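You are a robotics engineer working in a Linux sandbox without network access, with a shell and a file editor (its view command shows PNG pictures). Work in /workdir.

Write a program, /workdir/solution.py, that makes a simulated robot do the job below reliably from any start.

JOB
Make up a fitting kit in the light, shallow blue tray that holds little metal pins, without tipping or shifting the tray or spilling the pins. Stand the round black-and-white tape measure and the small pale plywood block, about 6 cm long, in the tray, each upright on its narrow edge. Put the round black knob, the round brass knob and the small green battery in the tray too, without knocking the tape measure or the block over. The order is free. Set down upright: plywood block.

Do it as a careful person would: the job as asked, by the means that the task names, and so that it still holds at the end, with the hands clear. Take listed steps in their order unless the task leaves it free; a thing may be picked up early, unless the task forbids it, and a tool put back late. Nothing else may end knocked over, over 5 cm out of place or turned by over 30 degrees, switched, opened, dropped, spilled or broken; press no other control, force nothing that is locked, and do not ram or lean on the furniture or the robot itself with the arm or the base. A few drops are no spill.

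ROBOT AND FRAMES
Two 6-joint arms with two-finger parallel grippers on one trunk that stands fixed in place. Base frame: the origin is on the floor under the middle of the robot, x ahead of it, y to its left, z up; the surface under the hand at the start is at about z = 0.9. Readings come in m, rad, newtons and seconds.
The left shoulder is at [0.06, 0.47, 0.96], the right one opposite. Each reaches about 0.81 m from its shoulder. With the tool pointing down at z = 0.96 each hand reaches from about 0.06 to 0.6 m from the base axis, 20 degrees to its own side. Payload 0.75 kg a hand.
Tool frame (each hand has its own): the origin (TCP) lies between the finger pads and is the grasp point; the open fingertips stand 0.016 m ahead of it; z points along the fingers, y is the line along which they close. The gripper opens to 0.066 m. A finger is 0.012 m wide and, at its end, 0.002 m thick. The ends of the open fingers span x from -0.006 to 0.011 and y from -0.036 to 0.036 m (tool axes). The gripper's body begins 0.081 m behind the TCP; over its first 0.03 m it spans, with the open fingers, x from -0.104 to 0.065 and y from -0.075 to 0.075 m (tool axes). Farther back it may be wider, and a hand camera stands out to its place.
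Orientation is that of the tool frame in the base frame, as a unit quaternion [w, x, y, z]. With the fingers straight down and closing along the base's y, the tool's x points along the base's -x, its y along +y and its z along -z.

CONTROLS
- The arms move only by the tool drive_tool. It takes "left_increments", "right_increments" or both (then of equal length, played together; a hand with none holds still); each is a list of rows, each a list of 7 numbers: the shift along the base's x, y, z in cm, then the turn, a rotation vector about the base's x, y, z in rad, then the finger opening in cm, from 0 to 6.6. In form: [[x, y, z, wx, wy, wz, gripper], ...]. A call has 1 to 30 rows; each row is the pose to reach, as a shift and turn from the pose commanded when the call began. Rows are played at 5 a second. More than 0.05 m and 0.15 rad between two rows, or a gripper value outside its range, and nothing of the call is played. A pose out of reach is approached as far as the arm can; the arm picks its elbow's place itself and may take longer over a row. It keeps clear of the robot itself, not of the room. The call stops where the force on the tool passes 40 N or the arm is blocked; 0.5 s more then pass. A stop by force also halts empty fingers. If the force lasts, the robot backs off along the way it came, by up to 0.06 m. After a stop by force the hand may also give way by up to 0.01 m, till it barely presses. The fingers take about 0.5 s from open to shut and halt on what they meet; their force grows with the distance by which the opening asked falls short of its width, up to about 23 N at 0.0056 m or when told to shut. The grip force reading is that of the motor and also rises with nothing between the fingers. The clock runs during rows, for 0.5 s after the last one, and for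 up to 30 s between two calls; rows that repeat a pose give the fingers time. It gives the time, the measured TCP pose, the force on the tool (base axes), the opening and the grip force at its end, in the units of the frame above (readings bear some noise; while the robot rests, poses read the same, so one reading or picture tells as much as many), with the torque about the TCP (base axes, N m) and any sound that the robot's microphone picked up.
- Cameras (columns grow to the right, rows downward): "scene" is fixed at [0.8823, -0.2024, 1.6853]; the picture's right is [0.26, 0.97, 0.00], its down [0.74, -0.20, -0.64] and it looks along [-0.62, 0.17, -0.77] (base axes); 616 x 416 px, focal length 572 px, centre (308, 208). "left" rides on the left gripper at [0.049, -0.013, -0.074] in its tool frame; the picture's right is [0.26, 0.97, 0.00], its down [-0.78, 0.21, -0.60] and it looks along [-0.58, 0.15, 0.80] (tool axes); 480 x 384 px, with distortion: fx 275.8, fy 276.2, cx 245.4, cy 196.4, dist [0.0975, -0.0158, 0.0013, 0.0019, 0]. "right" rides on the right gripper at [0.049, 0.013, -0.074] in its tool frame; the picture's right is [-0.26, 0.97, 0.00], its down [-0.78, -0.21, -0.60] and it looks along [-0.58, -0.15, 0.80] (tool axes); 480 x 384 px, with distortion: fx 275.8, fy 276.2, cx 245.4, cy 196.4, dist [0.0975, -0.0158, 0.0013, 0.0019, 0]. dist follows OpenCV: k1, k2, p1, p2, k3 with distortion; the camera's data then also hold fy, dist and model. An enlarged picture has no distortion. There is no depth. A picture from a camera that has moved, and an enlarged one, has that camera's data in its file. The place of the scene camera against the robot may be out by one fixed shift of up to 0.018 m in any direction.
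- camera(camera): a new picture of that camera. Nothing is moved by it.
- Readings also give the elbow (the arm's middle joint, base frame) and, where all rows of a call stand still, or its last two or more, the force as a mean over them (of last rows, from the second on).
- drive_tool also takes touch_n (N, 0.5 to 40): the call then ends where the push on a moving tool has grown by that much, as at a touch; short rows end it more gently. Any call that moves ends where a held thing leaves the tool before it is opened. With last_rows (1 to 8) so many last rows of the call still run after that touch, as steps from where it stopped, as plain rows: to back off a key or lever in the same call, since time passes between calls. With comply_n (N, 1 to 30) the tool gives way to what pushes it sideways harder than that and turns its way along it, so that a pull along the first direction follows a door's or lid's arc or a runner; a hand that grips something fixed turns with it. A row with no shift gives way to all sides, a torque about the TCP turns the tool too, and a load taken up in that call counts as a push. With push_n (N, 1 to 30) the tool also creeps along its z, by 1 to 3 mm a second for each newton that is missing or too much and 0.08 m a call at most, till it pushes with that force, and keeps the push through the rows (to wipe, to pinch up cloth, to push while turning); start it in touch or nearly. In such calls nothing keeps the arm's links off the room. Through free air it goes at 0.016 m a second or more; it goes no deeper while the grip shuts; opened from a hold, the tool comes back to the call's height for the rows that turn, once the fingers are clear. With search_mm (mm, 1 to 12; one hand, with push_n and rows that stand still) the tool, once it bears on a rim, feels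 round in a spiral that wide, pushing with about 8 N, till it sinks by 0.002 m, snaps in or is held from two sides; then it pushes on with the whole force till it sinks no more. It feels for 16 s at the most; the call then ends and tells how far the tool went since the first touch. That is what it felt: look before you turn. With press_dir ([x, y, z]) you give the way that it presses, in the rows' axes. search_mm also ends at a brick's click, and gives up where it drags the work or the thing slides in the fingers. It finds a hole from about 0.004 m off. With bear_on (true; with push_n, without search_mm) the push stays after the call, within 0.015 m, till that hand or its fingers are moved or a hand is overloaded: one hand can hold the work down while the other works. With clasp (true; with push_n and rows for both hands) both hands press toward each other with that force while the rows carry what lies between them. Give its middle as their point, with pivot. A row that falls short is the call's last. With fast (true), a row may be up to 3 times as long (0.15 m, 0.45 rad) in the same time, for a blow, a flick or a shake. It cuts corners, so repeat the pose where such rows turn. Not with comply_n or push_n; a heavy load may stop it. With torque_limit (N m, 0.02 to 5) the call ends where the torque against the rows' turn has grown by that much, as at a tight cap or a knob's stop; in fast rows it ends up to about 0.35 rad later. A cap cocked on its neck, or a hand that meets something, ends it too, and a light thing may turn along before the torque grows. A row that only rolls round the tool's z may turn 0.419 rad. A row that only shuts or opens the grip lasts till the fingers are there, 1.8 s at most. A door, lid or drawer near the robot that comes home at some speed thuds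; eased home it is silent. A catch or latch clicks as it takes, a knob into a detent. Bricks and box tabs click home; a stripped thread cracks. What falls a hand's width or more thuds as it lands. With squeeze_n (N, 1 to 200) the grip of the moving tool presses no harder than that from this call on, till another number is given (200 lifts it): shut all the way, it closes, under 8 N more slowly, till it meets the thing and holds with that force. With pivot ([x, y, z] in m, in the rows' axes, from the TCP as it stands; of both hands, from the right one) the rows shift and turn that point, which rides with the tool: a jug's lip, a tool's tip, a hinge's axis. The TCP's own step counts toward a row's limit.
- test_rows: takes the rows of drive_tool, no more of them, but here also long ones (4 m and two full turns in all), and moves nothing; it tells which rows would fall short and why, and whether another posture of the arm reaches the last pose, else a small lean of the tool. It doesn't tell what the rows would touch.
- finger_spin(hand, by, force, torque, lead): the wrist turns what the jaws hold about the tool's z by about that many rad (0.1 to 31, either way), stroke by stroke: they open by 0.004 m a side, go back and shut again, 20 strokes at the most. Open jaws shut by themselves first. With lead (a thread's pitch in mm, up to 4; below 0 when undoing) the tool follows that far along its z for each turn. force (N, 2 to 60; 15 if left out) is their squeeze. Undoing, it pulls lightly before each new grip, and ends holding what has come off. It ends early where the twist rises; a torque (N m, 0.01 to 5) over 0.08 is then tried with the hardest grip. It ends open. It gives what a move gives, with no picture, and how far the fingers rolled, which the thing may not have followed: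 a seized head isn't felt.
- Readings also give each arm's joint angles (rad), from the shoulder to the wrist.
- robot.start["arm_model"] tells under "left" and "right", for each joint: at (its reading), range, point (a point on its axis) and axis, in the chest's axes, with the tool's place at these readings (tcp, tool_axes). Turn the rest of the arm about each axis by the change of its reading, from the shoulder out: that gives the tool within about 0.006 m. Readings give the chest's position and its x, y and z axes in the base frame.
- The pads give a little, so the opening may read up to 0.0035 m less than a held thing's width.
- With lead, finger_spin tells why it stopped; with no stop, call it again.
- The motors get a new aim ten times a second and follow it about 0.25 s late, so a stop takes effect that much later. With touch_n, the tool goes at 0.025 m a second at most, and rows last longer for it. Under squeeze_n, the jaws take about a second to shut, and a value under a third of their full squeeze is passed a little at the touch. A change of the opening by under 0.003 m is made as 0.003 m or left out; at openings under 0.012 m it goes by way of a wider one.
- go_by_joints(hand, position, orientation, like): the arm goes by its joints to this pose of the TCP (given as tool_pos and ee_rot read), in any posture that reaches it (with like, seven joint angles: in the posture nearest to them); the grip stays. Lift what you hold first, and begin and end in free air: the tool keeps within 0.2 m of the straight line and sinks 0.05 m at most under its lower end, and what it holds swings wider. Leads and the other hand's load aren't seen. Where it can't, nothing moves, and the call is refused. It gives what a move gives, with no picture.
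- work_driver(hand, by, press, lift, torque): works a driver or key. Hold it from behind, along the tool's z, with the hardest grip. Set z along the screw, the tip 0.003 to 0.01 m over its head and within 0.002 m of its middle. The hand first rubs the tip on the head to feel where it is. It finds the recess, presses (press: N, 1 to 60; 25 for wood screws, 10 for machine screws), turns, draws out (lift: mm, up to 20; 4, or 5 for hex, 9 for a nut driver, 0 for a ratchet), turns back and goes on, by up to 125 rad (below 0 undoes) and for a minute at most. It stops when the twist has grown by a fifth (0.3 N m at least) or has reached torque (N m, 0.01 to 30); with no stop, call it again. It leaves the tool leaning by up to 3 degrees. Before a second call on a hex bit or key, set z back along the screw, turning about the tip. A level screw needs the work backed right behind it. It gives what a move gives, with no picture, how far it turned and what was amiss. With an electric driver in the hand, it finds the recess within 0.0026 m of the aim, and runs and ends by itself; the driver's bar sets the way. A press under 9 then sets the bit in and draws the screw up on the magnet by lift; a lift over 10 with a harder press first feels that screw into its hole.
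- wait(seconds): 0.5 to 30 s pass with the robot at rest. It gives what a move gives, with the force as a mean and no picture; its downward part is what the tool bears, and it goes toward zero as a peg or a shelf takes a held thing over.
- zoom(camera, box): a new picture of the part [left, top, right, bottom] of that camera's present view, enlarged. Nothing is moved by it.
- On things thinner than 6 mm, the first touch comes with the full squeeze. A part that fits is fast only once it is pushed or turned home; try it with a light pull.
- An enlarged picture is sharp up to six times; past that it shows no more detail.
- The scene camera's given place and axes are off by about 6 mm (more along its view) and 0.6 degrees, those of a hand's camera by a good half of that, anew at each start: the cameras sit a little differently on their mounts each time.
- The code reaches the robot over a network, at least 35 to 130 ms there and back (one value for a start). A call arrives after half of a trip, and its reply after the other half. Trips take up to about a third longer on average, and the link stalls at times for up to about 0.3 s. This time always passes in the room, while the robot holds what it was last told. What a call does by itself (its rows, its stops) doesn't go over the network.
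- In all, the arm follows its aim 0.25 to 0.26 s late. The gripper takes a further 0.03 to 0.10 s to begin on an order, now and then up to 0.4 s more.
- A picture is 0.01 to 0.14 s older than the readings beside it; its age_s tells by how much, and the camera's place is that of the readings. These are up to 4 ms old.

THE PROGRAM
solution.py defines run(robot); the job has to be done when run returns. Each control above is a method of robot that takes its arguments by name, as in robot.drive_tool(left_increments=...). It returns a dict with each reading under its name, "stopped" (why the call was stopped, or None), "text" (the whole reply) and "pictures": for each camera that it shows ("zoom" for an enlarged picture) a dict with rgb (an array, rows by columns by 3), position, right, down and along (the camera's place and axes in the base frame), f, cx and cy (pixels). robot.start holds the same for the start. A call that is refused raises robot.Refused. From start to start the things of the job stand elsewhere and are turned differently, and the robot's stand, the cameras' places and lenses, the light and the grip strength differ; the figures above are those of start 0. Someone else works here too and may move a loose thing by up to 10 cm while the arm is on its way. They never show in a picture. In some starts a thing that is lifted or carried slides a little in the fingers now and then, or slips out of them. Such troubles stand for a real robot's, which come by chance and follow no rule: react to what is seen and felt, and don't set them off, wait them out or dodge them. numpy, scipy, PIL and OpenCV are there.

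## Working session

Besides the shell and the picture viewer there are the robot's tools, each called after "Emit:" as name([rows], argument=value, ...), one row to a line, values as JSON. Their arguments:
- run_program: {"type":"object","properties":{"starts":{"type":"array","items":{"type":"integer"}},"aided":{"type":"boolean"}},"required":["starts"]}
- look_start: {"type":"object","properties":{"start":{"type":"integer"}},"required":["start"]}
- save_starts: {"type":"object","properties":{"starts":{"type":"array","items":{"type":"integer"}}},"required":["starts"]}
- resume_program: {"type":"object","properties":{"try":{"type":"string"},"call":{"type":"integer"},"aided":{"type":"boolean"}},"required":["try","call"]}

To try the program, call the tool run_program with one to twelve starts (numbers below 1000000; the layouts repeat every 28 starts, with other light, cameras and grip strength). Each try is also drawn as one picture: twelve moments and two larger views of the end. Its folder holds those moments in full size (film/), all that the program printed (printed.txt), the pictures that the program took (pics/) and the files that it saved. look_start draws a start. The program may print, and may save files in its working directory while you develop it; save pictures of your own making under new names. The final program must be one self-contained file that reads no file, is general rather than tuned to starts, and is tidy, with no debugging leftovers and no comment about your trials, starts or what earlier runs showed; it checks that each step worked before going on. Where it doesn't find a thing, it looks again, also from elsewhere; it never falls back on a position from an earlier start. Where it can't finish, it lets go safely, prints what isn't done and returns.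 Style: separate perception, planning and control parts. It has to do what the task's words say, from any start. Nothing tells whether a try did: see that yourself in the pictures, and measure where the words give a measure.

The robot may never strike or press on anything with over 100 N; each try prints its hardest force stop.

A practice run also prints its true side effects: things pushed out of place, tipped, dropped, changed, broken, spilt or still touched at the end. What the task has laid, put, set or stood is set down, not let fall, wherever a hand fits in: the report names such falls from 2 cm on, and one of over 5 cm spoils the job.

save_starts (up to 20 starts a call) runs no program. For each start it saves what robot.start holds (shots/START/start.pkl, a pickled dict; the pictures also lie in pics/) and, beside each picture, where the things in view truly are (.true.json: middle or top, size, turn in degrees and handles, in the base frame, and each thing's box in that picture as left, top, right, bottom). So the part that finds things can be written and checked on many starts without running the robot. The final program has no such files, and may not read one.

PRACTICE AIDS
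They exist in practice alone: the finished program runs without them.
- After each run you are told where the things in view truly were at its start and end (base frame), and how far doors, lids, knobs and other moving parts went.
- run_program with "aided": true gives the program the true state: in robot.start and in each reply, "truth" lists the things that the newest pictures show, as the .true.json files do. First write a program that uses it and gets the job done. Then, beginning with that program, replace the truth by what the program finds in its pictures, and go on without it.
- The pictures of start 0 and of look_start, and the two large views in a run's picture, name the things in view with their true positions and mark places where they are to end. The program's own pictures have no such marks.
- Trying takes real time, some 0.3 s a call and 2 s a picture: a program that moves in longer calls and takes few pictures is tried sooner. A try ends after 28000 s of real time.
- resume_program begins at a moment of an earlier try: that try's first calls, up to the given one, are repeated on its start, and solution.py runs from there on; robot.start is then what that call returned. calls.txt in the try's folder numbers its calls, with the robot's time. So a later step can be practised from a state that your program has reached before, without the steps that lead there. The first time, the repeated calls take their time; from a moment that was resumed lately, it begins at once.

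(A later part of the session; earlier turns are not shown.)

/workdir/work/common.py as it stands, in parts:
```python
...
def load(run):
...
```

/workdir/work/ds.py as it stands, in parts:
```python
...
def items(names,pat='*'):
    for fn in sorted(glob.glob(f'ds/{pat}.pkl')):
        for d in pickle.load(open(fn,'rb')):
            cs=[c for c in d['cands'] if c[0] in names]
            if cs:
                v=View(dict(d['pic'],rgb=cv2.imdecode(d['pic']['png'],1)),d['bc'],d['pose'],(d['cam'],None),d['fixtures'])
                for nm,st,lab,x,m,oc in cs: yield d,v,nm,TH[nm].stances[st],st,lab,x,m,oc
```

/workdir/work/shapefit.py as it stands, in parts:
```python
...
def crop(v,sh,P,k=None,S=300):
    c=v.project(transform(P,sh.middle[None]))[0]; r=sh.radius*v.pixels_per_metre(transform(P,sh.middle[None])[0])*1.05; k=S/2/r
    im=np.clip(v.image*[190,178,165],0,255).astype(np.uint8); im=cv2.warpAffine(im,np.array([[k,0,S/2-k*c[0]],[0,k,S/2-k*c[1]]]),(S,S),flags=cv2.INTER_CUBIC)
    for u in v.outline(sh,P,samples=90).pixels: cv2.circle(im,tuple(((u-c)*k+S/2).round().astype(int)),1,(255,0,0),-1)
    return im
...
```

Emit:
run_program(starts=[341,342,343,344,345,346,347,348,349,350,351,352])

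```text
start 341: the program ran to its end; ended at 481 s after 331 calls; force stops 0; side effects: none; picture: runs/037_start341/film.png
truly, at the start (base frame, m): tape measure middle [0.514, -0.19, 0.933], turned -125.0 degrees; hardware tray top [0.39, 0.019, 0.903], turned 56.0 degrees; plywood sample middle [0.526, 0.169, 0.925], turned -84.0 degrees; fresh battery middle [0.523, 0.281, 0.908], turned -142.0 degrees; hardware tray middle [0.39, 0.019, 0.917], turned 58.0 degrees; black knob middle [0.442, -0.207, 0.916], turned -17.0 degrees; cabinet knob middle [0.466, -0.275, 0.916], turned -72.0 degrees; shelf pin middle [0.357, -0.007, 0.906], turned 53.0 degrees; shelf pin middle [0.337, -0.035, 0.906], turned 54.0 degrees; shelf pin middle [0.438, 0.063, 0.906], turned 57.0 degrees; shelf pin middle [0.38, -0.023, 0.906], turned 30.0 degrees; shelf pin middle [0.36, -0.051, 0.906], turned 55.0 degrees; shelf pin middle [0.461, 0.047, 0.906], turned 84.0 degrees; shelf pin middle [0.384, -0.067, 0.906], turned 33.0 degrees; face frame rail middle [0.51, -0.675, 0.909], turned -90.0 degrees; face frame rail middle [0.51, -0.75, 0.909], turned -90.0 degrees
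truly, at the end (base frame, m): tape measure middle [0.396, 0.078, 0.937], turned -122.0 degrees; hardware tray top [0.391, 0.021, 0.903], turned 56.0 degrees; plywood sample middle [0.336, -0.005, 0.929], turned 145.0 degrees; fresh battery middle [0.439, 0.045, 0.917], turned 147.0 degrees; hardware tray middle [0.391, 0.021, 0.917], turned 58.0 degrees; black knob middle [0.383, 0.008, 0.92], turned 99.0 degrees; cabinet knob middle [0.385, -0.037, 0.92], turned -127.0 degrees; small drawer front middle [0.45, 0.74, 0.909], turned -180.0 degrees; face frame rail middle [0.51, -0.675, 0.909], turned -90.0 degrees; face frame rail middle [0.51, -0.75, 0.909], turned -90.0 degrees; wood screw middle [0.647, -0.46, 0.927], slid to 0.0 (shut 0.0, open 0.014); oak block middle [0.67, 0.74, 0.932], turned -180.0 degrees
truly, parts that move: wood screw slides from 0 (shut) to 14 (open) mm: 0 at the start, 0 to 0 on the way, 0 at the end
The kit is complete.

start 342: the program ran to its end; ended at 529 s after 343 calls; force stops 2, the hardest at 40 N; side effects: none; picture: runs/037_start342/film.png
truly, at the start (base frame, m): tape measure middle [0.39, -0.229, 0.933], turned -106.0 degrees; hardware tray top [0.449, 0.001, 0.903], turned -5.0 degrees; plywood sample middle [0.409, 0.195, 0.925], turned 42.0 degrees; fresh battery middle [0.495, 0.344, 0.908], turned 174.0 degrees; hardware tray middle [0.449, 0.001, 0.917], turned -3.0 degrees; black knob middle [0.331, -0.129, 0.916], turned 2.0 degrees; cabinet knob middle [0.301, -0.317, 0.916], turned 73.0 degrees; shelf pin middle [0.376, 0.02, 0.906], turned -6.0 degrees; shelf pin middle [0.373, -0.008, 0.906], turned -5.0 degrees; shelf pin middle [0.371, -0.036, 0.906], turned -27.0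 degrees; shelf pin middle [0.41, 0.017, 0.906], turned -8.0 degrees; shelf pin middle [0.405, -0.038, 0.906], turned -9.0 degrees; shelf pin middle [0.408, -0.011, 0.906], turned -30.0 degrees; shelf pin middle [0.44, -0.041, 0.906], turned 11.0 degrees; shelf pin middle [0.442, -0.013, 0.906], turned 21.0 degrees; shelf pin middle [0.474, -0.044, 0.906], turned 14.0 degrees
truly, at the end (base frame, m): tape measure middle [0.501, 0.022, 0.937], turned -167.0 degrees; hardware tray top [0.449, 0.001, 0.903], turned -5.0 degrees; plywood sample middle [0.405, 0.036, 0.929], turned -95.0 degrees; fresh battery middle [0.443, -0.013, 0.917], turned 105.0 degrees; hardware tray middle [0.449, 0.001, 0.917], turned -3.0 degrees; black knob middle [0.496, -0.034, 0.92], turned 19.0 degrees; cabinet knob middle [0.394, -0.018, 0.92], turned 139.0 degrees; face frame rail middle [0.46, -0.725, 0.909], turned -90.0 degrees; face frame rail middle [0.46, -0.8, 0.909], turned -90.0 degrees; wood screw middle [0.597, -0.51, 0.927], slid to 0.0 (shut 0.0, open 0.014); drawer side middle [0.595, -0.39, 0.913], turned 91.0 degrees
truly, parts that move: wood screw slides from 0 (shut) to 14 (open) mm: 0 at the start, 0 to 0 on the way, 0 at the end
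The kit is complete.

start 343: the program ran to its end; ended at 485 s after 379 calls; force stops 0; side effects: none; picture: runs/037_start343/film.png
truly, at the start (base frame, m): tape measure middle [0.361, -0.232, 0.933], turned -26.0 degrees; hardware tray top [0.529, -0.073, 0.903], turned -166.0 degrees; plywood sample middle [0.368, 0.006, 0.925], turned 8.0 degrees; fresh battery middle [0.466, 0.278, 0.908], turned 11.0 degrees; hardware tray middle [0.529, -0.073, 0.917], turned -164.0 degrees; black knob middle [0.362, -0.42, 0.916], turned 70.0 degrees; cabinet knob middle [0.4, -0.493, 0.916], turned 161.0 degrees; shelf pin middle [0.457, -0.046, 0.906], turned -138.0 degrees; shelf pin middle [0.464, -0.074, 0.906], turned -164.0 degrees; shelf pin middle [0.491, -0.038, 0.906], turned -148.0 degrees; shelf pin middle [0.497, -0.065, 0.906], turned -140.0 degrees; shelf pin middle [0.524, -0.03, 0.906], turned -150.0 degrees; shelf pin middle [0.531, -0.057, 0.906], turned -140.0 degrees; shelf pin middle [0.558, -0.022, 0.906], turned -171.0 degrees; shelf pin middle [0.564, -0.049, 0.906], turned 168.0 degrees; shelf pin middle [0.591, -0.013, 0.906], turned 172.0 degrees
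truly, at the end (base frame, m): tape measure middle [0.491, -0.111, 0.937], turned 7.0 degrees; hardware tray top [0.53, -0.072, 0.903], turned -166.0 degrees; plywood sample middle [0.567, -0.097, 0.929], turned -90.0 degrees; fresh battery middle [0.535, -0.055, 0.917], turned -156.0 degrees; hardware tray middle [0.53, -0.072, 0.917], turned -164.0 degrees; black knob middle [0.574, -0.032, 0.92], turned 164.0 degrees; cabinet knob middle [0.474, -0.054, 0.92], turned 39.0 degrees; face frame rail middle [0.46, -0.825, 0.909], turned -90.0 degrees; wood screw middle [0.597, -0.61, 0.927], slid to 0.0 (shut 0.0, open 0.014); wood screw middle [0.595, -0.49, 0.927], slid to 0.0 (shut 0.0, open 0.014); drawer side middle [0.595, -0.49, 0.913], turned 91.0 degrees; face frame rail middle [0.46, -0.9, 0.909], turned -90.0 degrees; wood screw middle [0.593, -0.37, 0.927], slid to 0.0 (shut 0.0, open 0.014)
truly, parts that move: wood screw slides from 0 (shut) to 14 (open) mm: 0 at the start, 0 to 0 on the way, 0 at the end
The kit is complete.

start 344: the program ran to its end; ended at 490 s after 342 calls; force stops 0; side effects: none; picture: runs/037_start344/film.png
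truly, at the start (base frame, m): tape measure middle [0.374, -0.231, 0.933], turned -165.0 degrees; hardware tray top [0.495, 0.028, 0.903], turned 5.0 degrees; plywood sample middle [0.432, 0.355, 0.925], turned 103.0 degrees; fresh battery middle [0.409, 0.29, 0.908], turned 168.0 degrees; hardware tray middle [0.495, 0.028, 0.917], turned 7.0 degrees; black knob middle [0.334, 0.046, 0.916], turned 161.0 degrees; cabinet knob middle [0.495, -0.259, 0.916], turned -50.0 degrees; shelf pin middle [0.424, -0.022, 0.906], turned -17.0 degrees; shelf pin middle [0.419, 0.034, 0.906], turned 3.0 degrees; shelf pin middle [0.422, 0.006, 0.906], turned 5.0 degrees; shelf pin middle [0.454, 0.037, 0.906], turned 2.0 degrees; shelf pin middle [0.459, -0.018, 0.906], turned 1.0 degrees; shelf pin middle [0.456, 0.009, 0.906], turned -20.0 degrees; shelf pin middle [0.493, -0.015, 0.906], turned 21.0 degrees; shelf pin middle [0.491, 0.013, 0.906], turned 31.0 degrees; shelf pin middle [0.528, -0.012, 0.906], turned 23.0 degrees
truly, at the end (base frame, m): tape measure middle [0.542, 0.057, 0.937], turned -155.0 degrees; hardware tray top [0.495, 0.028, 0.903], turned 5.0 degrees; plywood sample middle [0.448, 0.054, 0.929], turned 96.0 degrees; fresh battery middle [0.489, 0.019, 0.917], turned 116.0 degrees; hardware tray middle [0.495, 0.028, 0.917], turned 7.0 degrees; black knob middle [0.542, 0.005, 0.92], turned 153.0 degrees; cabinet knob middle [0.444, -0.002, 0.92], turned -86.0 degrees; face frame rail middle [0.46, -0.625, 0.909], turned -90.0 degrees; face frame rail middle [0.46, -0.7, 0.909], turned -90.0 degrees; small drawer front middle [0.4, 0.79, 0.909], turned 180.0 degrees; wood screw middle [0.597, -0.41, 0.927], slid to 0.0 (shut 0.0, open 0.014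); oak block middle [0.62, 0.79, 0.932], turned -180.0 degrees; bored cabinet door middle [0.64, 0.4, 0.909], turned -90.0 degrees
truly, parts that move: wood screw slides from 0 (shut) to 14 (open) mm: 0 at the start, 0 to 0 on the way, 0 at the end
The kit is complete.

start 345: the program ran to its end; ended at 468 s after 331 calls; force stops 0; side effects: none; picture: runs/037_start345/film.png
truly, at the start (base frame, m): tape measure middle [0.391, -0.246, 0.933], turned 101.0 degrees; hardware tray top [0.509, 0.053, 0.903], turned -97.0 degrees; plywood sample middle [0.393, 0.18, 0.925], turned -17.0 degrees; fresh battery middle [0.418, 0.311, 0.908], turned 75.0 degrees; hardware tray middle [0.509, 0.053, 0.917], turned -95.0 degrees; black knob middle [0.332, -0.159, 0.916], turned -42.0 degrees; cabinet knob middle [0.477, -0.33, 0.916], turned -177.0 degrees; shelf pin middle [0.472, 0.099, 0.906], turned -102.0 degrees; shelf pin middle [0.467, 0.064, 0.906], turned -82.0 degrees; shelf pin middle [0.476, 0.133, 0.906], turned -120.0 degrees; shelf pin middle [0.463, 0.03, 0.906], turned -79.0 degrees; shelf pin middle [0.458, -0.004, 0.906], turned -69.0 degrees; shelf pin middle [0.499, 0.095, 0.906], turned -123.0 degrees; shelf pin middle [0.495, 0.061, 0.906], turned -72.0 degrees; shelf pin middle [0.49, 0.026, 0.906], turned -72.0 degrees; shelf pin middle [0.504, 0.129, 0.906], turned -98.0 degrees
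truly, at the end (base frame, m): tape measure middle [0.528, 0.003, 0.937], turned 73.0 degrees; hardware tray top [0.509, 0.053, 0.903], turned -98.0 degrees; plywood sample middle [0.553, 0.102, 0.929], turned 2.0 degrees; fresh battery middle [0.494, 0.109, 0.917], turned 2.0 degrees; hardware tray middle [0.509, 0.053, 0.917], turned -96.0 degrees; black knob middle [0.515, 0.068, 0.92], turned -59.0 degrees; cabinet knob middle [0.475, 0.004, 0.92], turned -158.0 degrees; face frame rail middle [0.46, -0.625, 0.909], turned -90.0 degrees; face frame rail middle [0.46, -0.7, 0.909], turned -90.0 degrees; wood screw middle [0.597, -0.41, 0.927], slid to 0.0 (shut 0.0, open 0.014); bored cabinet door middle [0.64, 0.4, 0.909], turned -90.0 degrees
truly, parts that move: wood screw slides from 0 (shut) to 14 (open) mm: 0 at the start, 0 to 0 on the way, 0 at the end
The kit is complete.

start 346: the program ran to its end; ended at 486 s after 331 calls; force stops 0; side effects: none; picture: runs/037_start346/film.png
truly, at the start (base frame, m): tape measure middle [0.443, -0.215, 0.933], turned 37.0 degrees; hardware tray top [0.429, 0.011, 0.903], turned 167.0 degrees; plywood sample middle [0.442, 0.174, 0.925], turned 118.0 degrees; fresh battery middle [0.327, 0.282, 0.908], turned -117.0 degrees; hardware tray middle [0.429, 0.011, 0.917], turned 169.0 degrees; black knob middle [0.325, -0.239, 0.916], turned 125.0 degrees; cabinet knob middle [0.445, -0.431, 0.916], turned -169.0 degrees; shelf pin middle [0.377, 0.067, 0.906], turned -165.0 degrees; shelf pin middle [0.371, 0.04, 0.906], turned 168.0 degrees; shelf pin middle [0.411, 0.059, 0.906], turned -175.0 degrees; shelf pin middle [0.404, 0.032, 0.906], turned -168.0 degrees; shelf pin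 middle [0.444, 0.052, 0.906], turned -177.0 degrees; shelf pin middle [0.438, 0.024, 0.906], turned -167.0 degrees; shelf pin middle [0.478, 0.044, 0.906], turned 162.0 degrees; shelf pin middle [0.472, 0.016, 0.906], turned 141.0 degrees; shelf pin middle [0.465, -0.011, 0.906], turned 164.0 degrees
truly, at the end (base frame, m): tape measure middle [0.379, -0.004, 0.937], turned -19.0 degrees; plywood sample middle [0.455, -0.029, 0.929], turned 64.0 degrees; fresh battery middle [0.436, 0.019, 0.917], turned 162.0 degrees; hardware tray middle [0.429, 0.012, 0.917], turned 169.0 degrees; black knob middle [0.39, 0.054, 0.92], turned -144.0 degrees; cabinet knob middle [0.49, 0.028, 0.92], turned 115.0 degrees; small drawer front middle [0.4, 0.69, 0.909], turned 180.0 degrees; face frame rail middle [0.46, -0.725, 0.909], turned -90.0 degrees; face frame rail middle [0.46, -0.8, 0.909], turned -90.0 degrees; wood screw middle [0.597, -0.51, 0.927], slid to 0.0 (shut 0.0, open 0.014); oak block middle [0.62, 0.69, 0.932], turned -180.0 degrees; drawer side middle [0.595, -0.39, 0.913], turned 91.0 degrees
truly, parts that move: wood screw slides from 0 (shut) to 14 (open) mm: 0 at the start, 0 to 0 on the way, 0 at the end
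The kit is complete.

start 347: the program ran to its end; ended at 423 s after 321 calls; force stops 0; side effects: none; picture: runs/037_start347/film.png
truly, at the start (base frame, m): tape measure middle [0.517, -0.113, 0.933], turned 91.0 degrees; hardware tray top [0.39, 0.01, 0.903], turned -91.0 degrees; plywood sample middle [0.397, 0.204, 0.925], turned 98.0 degrees; fresh battery middle [0.498, 0.366, 0.908], turned -123.0 degrees; hardware tray middle [0.39, 0.01, 0.917], turned -89.0 degrees; black knob middle [0.277, -0.115, 0.916], turned -32.0 degrees; cabinet knob middle [0.403, -0.372, 0.916], turned -153.0 degrees; shelf pin middle [0.349, 0.086, 0.906], turned -114.0 degrees; shelf pin middle [0.348, 0.051, 0.906], turned -96.0 degrees; shelf pin middle [0.377, 0.085, 0.906], turned -92.0 degrees; shelf pin middle [0.376, 0.051, 0.906], turned -117.0 degrees; shelf pin middle [0.405, 0.084, 0.906], turned -93.0 degrees; shelf pin middle [0.404, 0.05, 0.906], turned -94.0 degrees; face frame rail middle [0.46, -0.675, 0.909], turned -90.0 degrees; shelf pin middle [0.346, -0.018, 0.906], turned -73.0 degrees; face frame rail middle [0.46, -0.75, 0.909], turned -90.0 degrees
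truly, at the end (base frame, m): tape measure middle [0.415, -0.037, 0.937], turned 91.0 degrees; plywood sample middle [0.426, 0.068, 0.929], turned -179.0 degrees; fresh battery middle [0.371, 0.059, 0.917], turned -170.0 degrees; hardware tray middle [0.391, 0.011, 0.917], turned -89.0 degrees; black knob middle [0.397, 0.024, 0.92], turned -9.0 degrees; cabinet knob middle [0.36, -0.038, 0.92], turned -165.0 degrees; small drawer front middle [0.4, 0.74, 0.909], turned 180.0 degrees; face frame rail middle [0.46, -0.675, 0.909], turned -90.0 degrees; face frame rail middle [0.46, -0.75, 0.909], turned -90.0 degrees; wood screw middle [0.597, -0.46, 0.927], slid to 0.0 (shut 0.0, open 0.014); oak block middle [0.62, 0.74, 0.932], turned -180.0 degrees; wood screw middle [0.595, -0.34, 0.927], slid to 0.0 (shut 0.0, open 0.014); drawer side middle [0.595, -0.34, 0.913], turned 91.0 degrees
truly, parts that move: wood screw slides from 0 (shut) to 14 (open) mm: 0 at the start, 0 to 0 on the way, 0 at the end
The kit is complete.

start 348: the program ran to its end; ended at 444 s after 329 calls; force stops 0; side effects: none; picture: runs/037_start348/film.png
truly, at the start (base frame, m): tape measure middle [0.48, -0.188, 0.933], turned -100.0 degrees; hardware tray top [0.365, 0.028, 0.903], turned -171.0 degrees; plywood sample middle [0.472, 0.208, 0.925], turned 15.0 degrees; fresh battery middle [0.381, 0.369, 0.908], turned 180.0 degrees; hardware tray middle [0.365, 0.028, 0.917], turned -169.0 degrees; black knob middle [0.502, -0.092, 0.916], turned -46.0 degrees; cabinet knob middle [0.454, -0.283, 0.916], turned 50.0 degrees; shelf pin middle [0.296, 0.061, 0.906], turned -143.0 degrees; shelf pin middle [0.33, 0.066, 0.906], turned -153.0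 degrees; shelf pin middle [0.3, 0.033, 0.906], turned -170.0 degrees; shelf pin middle [0.334, 0.039, 0.906], turned -146.0 degrees; shelf pin middle [0.364, 0.071, 0.906], turned -156.0 degrees; shelf pin middle [0.368, 0.044, 0.906], turned -146.0 degrees; shelf pin middle [0.398, 0.076, 0.906], turned -176.0 degrees; shelf pin middle [0.403, 0.049, 0.906], turned 163.0 degrees; shelf pin middle [0.407, 0.021, 0.906], turned -175.0 degrees
truly, at the end (base frame, m): tape measure middle [0.32, 0.001, 0.937], turned -169.0 degrees; plywood sample middle [0.401, -0.002, 0.929], turned 84.0 degrees; fresh battery middle [0.366, 0.041, 0.917], turned 155.0 degrees; hardware tray middle [0.366, 0.029, 0.917], turned -170.0 degrees; black knob middle [0.311, 0.052, 0.92], turned 86.0 degrees; cabinet knob middle [0.416, 0.068, 0.92], turned 125.0 degrees; small drawer front middle [0.4, 0.74, 0.909], turned 180.0 degrees; face frame rail middle [0.46, -0.675, 0.909], turned -90.0 degrees; face frame rail middle [0.46, -0.75, 0.909], turned -90.0 degrees; wood screw middle [0.597, -0.46, 0.927], slid to 0.0 (shut 0.0, open 0.014); oak block middle [0.62, 0.74, 0.932], turned -180.0 degrees; wood screw middle [0.595, -0.34, 0.927], slid to 0.0 (shut 0.0, open 0.014); drawer side middle [0.595, -0.34, 0.913], turned 91.0 degrees
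truly, parts that move: wood screw slides from 0 (shut) to 14 (open) mm: 0 at the start, 0 to 0 on the way, 0 at the end
The kit is complete.

start 349: the program ran to its end; ended at 502 s after 340 calls; force stops 0; side effects: none; picture: runs/037_start349/film.png
truly, at the start (base frame, m): tape measure middle [0.524, -0.152, 0.933], turned 20.0 degrees; hardware tray top [0.515, -0.002, 0.903], turned -160.0 degrees; plywood sample middle [0.392, 0.221, 0.925], turned -76.0 degrees; fresh battery middle [0.326, 0.335, 0.908], turned -88.0 degrees; hardware tray middle [0.515, -0.002, 0.917], turned -158.0 degrees; black knob middle [0.307, -0.059, 0.916], turned 86.0 degrees; cabinet knob middle [0.406, -0.327, 0.916], turned -112.0 degrees; face frame rail middle [0.46, -0.725, 0.909], turned -90.0 degrees; shelf pin middle [0.473, 0.029, 0.906], turned -142.0 degrees; shelf pin middle [0.506, 0.041, 0.906], turned -144.0 degrees; face frame rail middle [0.46, -0.8, 0.909], turned -90.0 degrees; shelf pin middle [0.515, 0.014, 0.906], turned -134.0 degrees; shelf pin middle [0.538, 0.052, 0.906], turned -165.0 degrees; shelf pin middle [0.548, 0.026, 0.906], turned 174.0 degrees; shelf pin middle [0.571, 0.064, 0.906], turned 178.0 degrees; shelf pin middle [0.557, 0.0, 0.906], turned -163.0 degrees
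truly, at the end (base frame, m): tape measure middle [0.512, -0.035, 0.937], turned 21.0 degrees; hardware tray top [0.515, -0.002, 0.903], turned -160.0 degrees; plywood sample middle [0.461, -0.051, 0.929], turned -159.0 degrees; fresh battery middle [0.519, 0.022, 0.917], turned 113.0 degrees; hardware tray middle [0.515, -0.002, 0.917], turned -158.0 degrees; black knob middle [0.573, -0.016, 0.92], turned 83.0 degrees; cabinet knob middle [0.457, 0.008, 0.92], turned 109.0 degrees; face frame rail middle [0.46, -0.725, 0.909], turned -90.0 degrees; face frame rail middle [0.46, -0.8, 0.909], turned -90.0 degrees; wood screw middle [0.597, -0.51, 0.927], slid to 0.0 (shut 0.0, open 0.014); wood screw middle [0.595, -0.39, 0.927], slid to 0.0 (shut 0.0, open 0.014); drawer side middle [0.595, -0.39, 0.913], turned 91.0 degrees
truly, parts that move: wood screw slides from 0 (shut) to 14 (open) mm: 0 at the start, 0 to 0 on the way, 0 at the end
The kit is complete.

start 350: the program ran to its end; ended at 544 s after 387 calls; force stops 0; side effects: none; picture: runs/037_start350/film.png
truly, at the start (base frame, m): tape measure middle [0.331, -0.272, 0.933], turned 39.0 degrees; hardware tray top [0.393, -0.119, 0.903], turned 168.0 degrees; plywood sample middle [0.478, 0.187, 0.925], turned -151.0 degrees; fresh battery middle [0.347, 0.194, 0.908], turned -59.0 degrees; hardware tray middle [0.393, -0.119, 0.917], turned 170.0 degrees; black knob middle [0.406, -0.328, 0.916], turned 158.0 degrees; cabinet knob middle [0.445, -0.407, 0.916], turned -149.0 degrees; shelf pin middle [0.34, -0.064, 0.906], turned -164.0 degrees; shelf pin middle [0.374, -0.071, 0.906], turned -173.0 degrees; shelf pin middle [0.334, -0.091, 0.906], turned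 170.0 degrees; shelf pin middle [0.368, -0.098, 0.906], turned -166.0 degrees; shelf pin middle [0.407, -0.078, 0.906], turned -176.0 degrees; shelf pin middle [0.402, -0.105, 0.906], turned -166.0 degrees; shelf pin middle [0.441, -0.085, 0.906], turned 164.0 degrees; shelf pin middle [0.435, -0.112, 0.906], turned 143.0 degrees; shelf pin middle [0.43, -0.14, 0.906], turned 165.0 degrees
truly, at the end (base frame, m): tape measure middle [0.379, -0.137, 0.937], turned 167.0 degrees; hardware tray top [0.393, -0.119, 0.903], turned 168.0 degrees; plywood sample middle [0.326, -0.129, 0.929], turned 167.0 degrees; fresh battery middle [0.445, -0.104, 0.917], turned -95.0 degrees; hardware tray middle [0.393, -0.119, 0.917], turned 170.0 degrees; black knob middle [0.438, -0.161, 0.92], turned -164.0 degrees; cabinet knob middle [0.349, -0.077, 0.92], turned 105.0 degrees; face frame rail middle [0.46, -0.725, 0.909], turned -90.0 degrees; face frame rail middle [0.46, -0.8, 0.909], turned -90.0 degrees; wood screw middle [0.597, -0.51, 0.927], slid to 0.0 (shut 0.0, open 0.014); wood screw middle [0.595, -0.39, 0.927], slid to 0.0 (shut 0.0, open 0.014); drawer side middle [0.595, -0.39, 0.913], turned 91.0 degrees
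truly, parts that move: wood screw slides from 0 (shut) to 14 (open) mm: 0 at the start, 0 to 0 on the way, 0 at the end
The kit is complete.

start 351: the program ran to its end; ended at 563 s after 424 calls; force stops 0; side effects: none; picture: runs/037_start351/film.png
truly, at the start (base frame, m): tape measure middle [0.454, -0.268, 0.933], turned -20.0 degrees; hardware tray top [0.476, -0.084, 0.903], turned -173.0 degrees; plywood sample middle [0.59, 0.172, 0.925], turned 112.0 degrees; fresh battery middle [0.567, 0.371, 0.908], turned -92.0 degrees; hardware tray middle [0.476, -0.084, 0.917], turned -171.0 degrees; black knob middle [0.452, -0.336, 0.916], turned -84.0 degrees; cabinet knob middle [0.582, -0.364, 0.916], turned -162.0 degrees; shelf pin middle [0.411, -0.077, 0.906], turned -171.0 degrees; shelf pin middle [0.408, -0.049, 0.906], turned -145.0 degrees; shelf pin middle [0.446, -0.073, 0.906], turned -147.0 degrees; shelf pin middle [0.442, -0.045, 0.906], turned -154.0 degrees; shelf pin middle [0.48, -0.068, 0.906], turned -147.0 degrees; shelf pin middle [0.476, -0.041, 0.906], turned -157.0 degrees; shelf pin middle [0.518, -0.092, 0.906], turned -176.0 degrees; shelf pin middle [0.514, -0.064, 0.906], turned 162.0 degrees; shelf pin middle [0.51, -0.036, 0.906], turned -177.0 degrees
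truly, at the end (base frame, m): tape measure middle [0.428, -0.112, 0.937], turned 9.0 degrees; hardware tray top [0.478, -0.082, 0.903], turned -173.0 degrees; plywood sample middle [0.542, -0.104, 0.929], turned -83.0 degrees; fresh battery middle [0.527, -0.055, 0.917], turned -126.0 degrees; hardware tray middle [0.478, -0.082, 0.917], turned -171.0 degrees; black knob middle [0.487, -0.11, 0.92], turned -33.0 degrees; cabinet knob middle [0.46, -0.05, 0.92], turned -69.0 degrees; small drawer front middle [0.5, 0.69, 0.909], turned 180.0 degrees; face frame rail middle [0.56, -0.725, 0.909], turned -90.0 degrees; face frame rail middle [0.56, -0.8, 0.909], turned -90.0 degrees; wood screw middle [0.697, -0.51, 0.927], slid to 0.0 (shut 0.0, open 0.014)
truly, parts that move: digital caliper jaw slides from 0 (shut) to 130 (open) mm: 28 at the start, 28 to 28 on the way, 28 at the end; wood screw slides from 0 (shut) to 14 (open) mm: 0 at the start, 0 to 0 on the way, 0 at the end
The kit is complete.

start 352: the program ran to its end; ended at 604 s after 393 calls; force stops 0; side effects: none; picture: runs/037_start352/film.png
truly, at the start (base frame, m): tape measure middle [0.583, -0.267, 0.933], turned 91.0 degrees; hardware tray top [0.52, 0.048, 0.903], turned -108.0 degrees; plywood sample middle [0.544, 0.238, 0.925], turned -27.0 degrees; fresh battery middle [0.567, 0.355, 0.908], turned -125.0 degrees; hardware tray middle [0.52, 0.048, 0.917], turned -106.0 degrees; black knob middle [0.519, -0.232, 0.916], turned 89.0 degrees; cabinet knob middle [0.416, -0.237, 0.916], turned -113.0 degrees; shelf pin middle [0.47, 0.034, 0.906], turned -90.0 degrees; shelf pin middle [0.492, 0.1, 0.906], turned -113.0 degrees; shelf pin middle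 [0.459, 0.002, 0.906], turned -80.0 degrees; shelf pin middle [0.503, 0.133, 0.906], turned -131.0 degrees; shelf pin middle [0.508, 0.058, 0.906], turned -82.0 degrees; shelf pin middle [0.497, 0.026, 0.906], turned -83.0 degrees; shelf pin middle [0.518, 0.091, 0.906], turned -134.0 degrees; shelf pin middle [0.486, -0.007, 0.906], turned -107.0 degrees; shelf pin middle [0.529, 0.124, 0.906], turned -109.0 degrees
truly, at the end (base frame, m): tape measure middle [0.534, 0.001, 0.937], turned 71.0 degrees; plywood sample middle [0.549, 0.055, 0.929], turned 71.0 degrees; fresh battery middle [0.515, 0.102, 0.917], turned 166.0 degrees; hardware tray middle [0.52, 0.048, 0.917], turned -106.0 degrees; black knob middle [0.484, -0.011, 0.925], turned 146.0 degrees; cabinet knob middle [0.568, 0.092, 0.92], turned -137.0 degrees; small drawer front middle [0.5, 0.74, 0.909], turned -180.0 degrees; face frame rail middle [0.56, -0.675, 0.909], turned -90.0 degrees; face frame rail middle [0.56, -0.75, 0.909], turned -90.0 degrees
truly, parts that move: wood screw slides from 0 (shut) to 14 (open) mm: 0 at the start, 0 to 0 on the way, 0 at the end
The kit is complete.
```

```bash
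cd /workdir && cp solution.py work/final_v11.py && python - <<'E'
import numpy as np, glob
from PIL import Image, ImageDraw
D={341:((.39,.019),(.391,.021,58),[(.396,.078),(.336,-.005),(.439,.045),(.383,.008),(.385,-.037)]),
342:((.449,.001),(.449,.001,-3),[(.501,.022),(.405,.036),(.443,-.013),(.496,-.034),(.394,-.018)]),
343:((.529,-.073),(.53,-.072,-164),[(.491,-.111),(.567,-.097),(.535,-.055),(.574,-.032),(.474,-.054)]),
344:((.495,.028),(.495,.028,7),[(.542,.057),(.448,.054),(.489,.019),(.542,.005),(.444,-.002)]),
345:((.509,.053),(.509,.053,-96),[(.528,.003),(.553,.102),(.494,.109),(.515,.068),(.475,.004)]),
346:((.429,.011),(.429,.012,169),[(.379,-.004),(.455,-.029),(.436,.019),(.39,.054),(.49,.028)]),
347:((.39,.01),(.391,.011,-89),[(.415,-.037),(.426,.068),(.371,.059),(.397,.024),(.36,-.038)]),
348:((.365,.028),(.366,.029,-170),[(.32,.001),(.401,-.002),(.366,.041),(.311,.052),(.416,.068)]),
349:((.515,-.002),(.515,-.002,-158),[(.512,-.035),(.461,-.051),(.519,.022),(.573,-.016),(.457,.008)]),
350:((.393,-.119),(.393,-.119,170),[(.379,-.137),(.326,-.129),(.445,-.104),(.438,-.161),(.349,-.077)]),
351:((.476,-.084),(.478,-.082,-171),[(.428,-.112),(.542,-.104),(.527,-.055),(.487,-.11),(.46,-.05)]),
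352:((.52,.048),(.52,.048,-106),[(.534,.001),(.549,.055),(.515,.102),(.484,-.011),(.568,.092)])}
import json
S=Image.new('RGB',(1600,900))
for i,(k,(a,b,P)) in enumerate(D.items()):
    t=np.radians(b[2]); R=np.array([[np.cos(t),-np.sin(t)],[np.sin(t),np.cos(t)]])
    L=(np.array(P)-b[:2])@R
    print(k,'tray shift %.1f mm'%(1000*np.hypot(a[0]-b[0],a[1]-b[1])),'middles inside rim by mm',np.round(1000*([.1,.065]-abs(L)).min(1)))
    for f in sorted(glob.glob(f'runs/037_start{k}/pics/*_zoom.png'))[-9:]:
        j=json.load(open(f[:-3]+'json')); im=Image.open(f).convert('RGB')
        d=np.array([*b[:2],.92])-j['position']; u=j['f']*np.array([d@j['right'],d@j['down']])/(d@j['along'])+[j['cx'],j['cy']]
        if np.hypot(*(u-np.array(im.size)/2))<70: break
    im=im.crop((u[0]-200,u[1]-150,u[0]+200,u[1]+150)); ImageDraw.Draw(im).text((3,3),str(k),fill=(255,0,0)); S.paste(im,(i%4*400,i//4*300))
S.save('work/a.png')
E
cmp solution.py runs/037_start352/solution.py && echo same; grep -n -i -E "truth|pickle|open\(|start [0-9]|trial|debug|TODO" solution.py; grep -n "print(" solution.py
```

```text
341 tray shift 2.2 mm middles inside rim by mm [39. 32. 37. 65. 39.]
342 tray shift 0.0 mm middles inside rim by mm [41. 32. 51. 33. 43.]
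343 tray shift 1.4 mm middles inside rim by mm [38. 31. 50. 39. 32.]
344 tray shift 0.0 mm middles inside rim by mm [42. 33. 57. 36. 41.]
345 tray shift 0.0 mm middles inside rim by mm [41. 26. 44. 61. 36.]
346 tray shift 1.0 mm middles inside rim by mm [40. 30. 57. 31. 38.]
347 tray shift 1.4 mm middles inside rim by mm [42. 29. 46. 59. 33.]
348 tray shift 1.4 mm middles inside rim by mm [45. 28. 53. 33. 35.]
349 tray shift 0.0 mm middles inside rim by mm [36. 32. 44. 30. 34.]
350 tray shift 0.0 mm middles inside rim by mm [45. 36. 41. 31. 31.]
351 tray shift 2.8 mm middles inside rim by mm [43. 33. 46. 36. 31.]
352 tray shift 0.0 mm middles inside rim by mm [39. 39. 45. 33. 31.]
same
1792:        print(f"Setback: {setback}.")
1978:    print(f"Not done: {', '.join(left_over)}." if left_over else "The kit is complete.")
```

View /workdir/work/a.png

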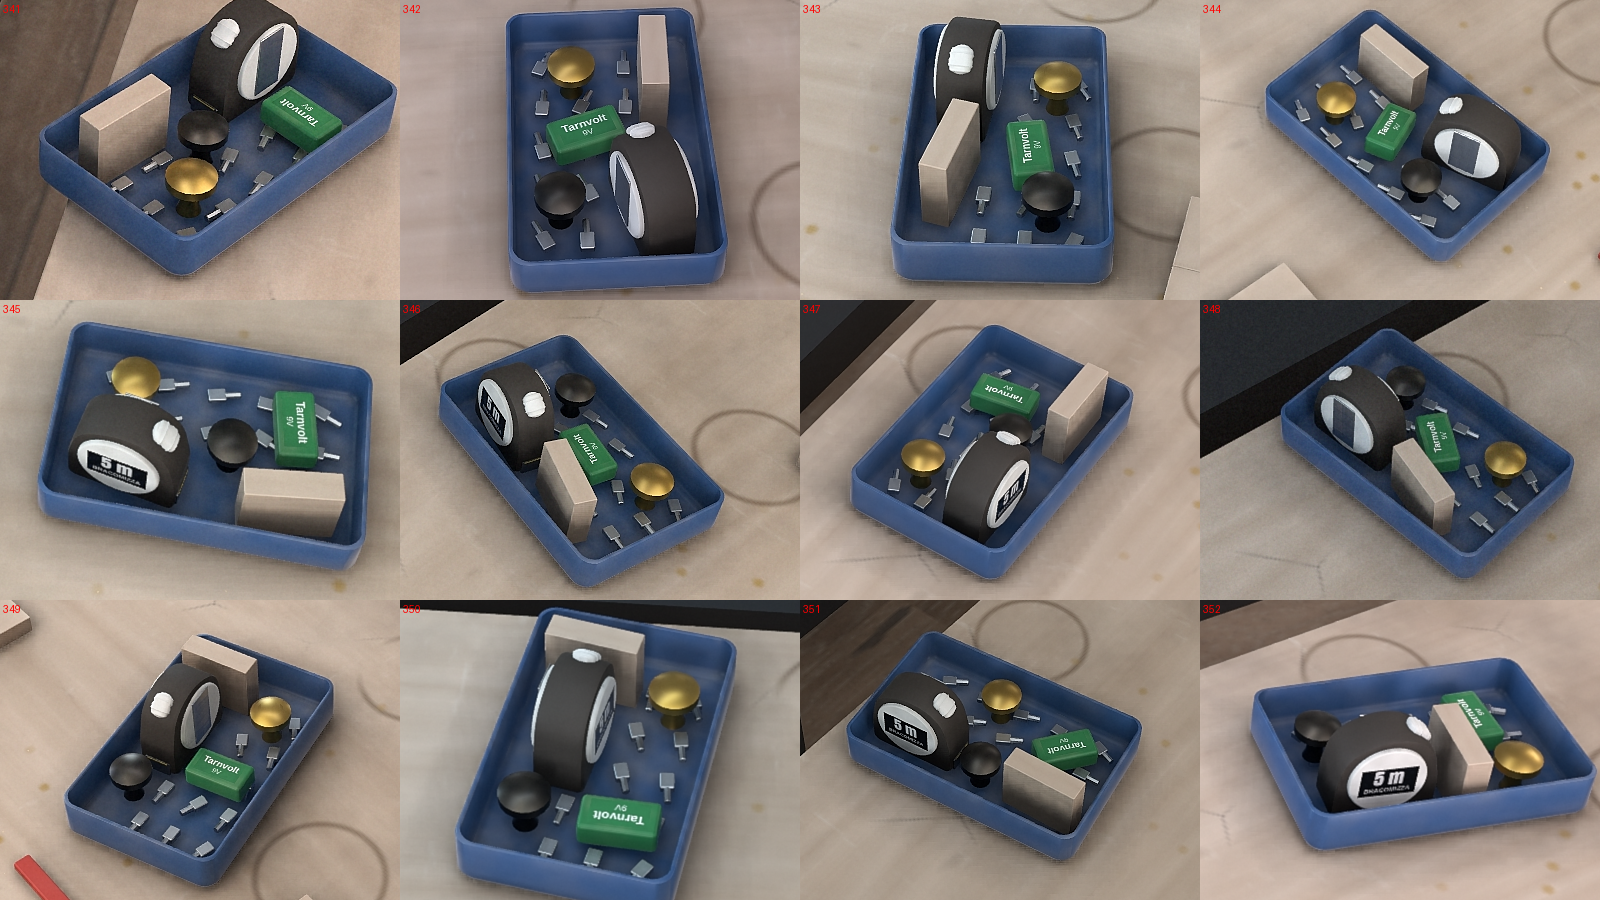

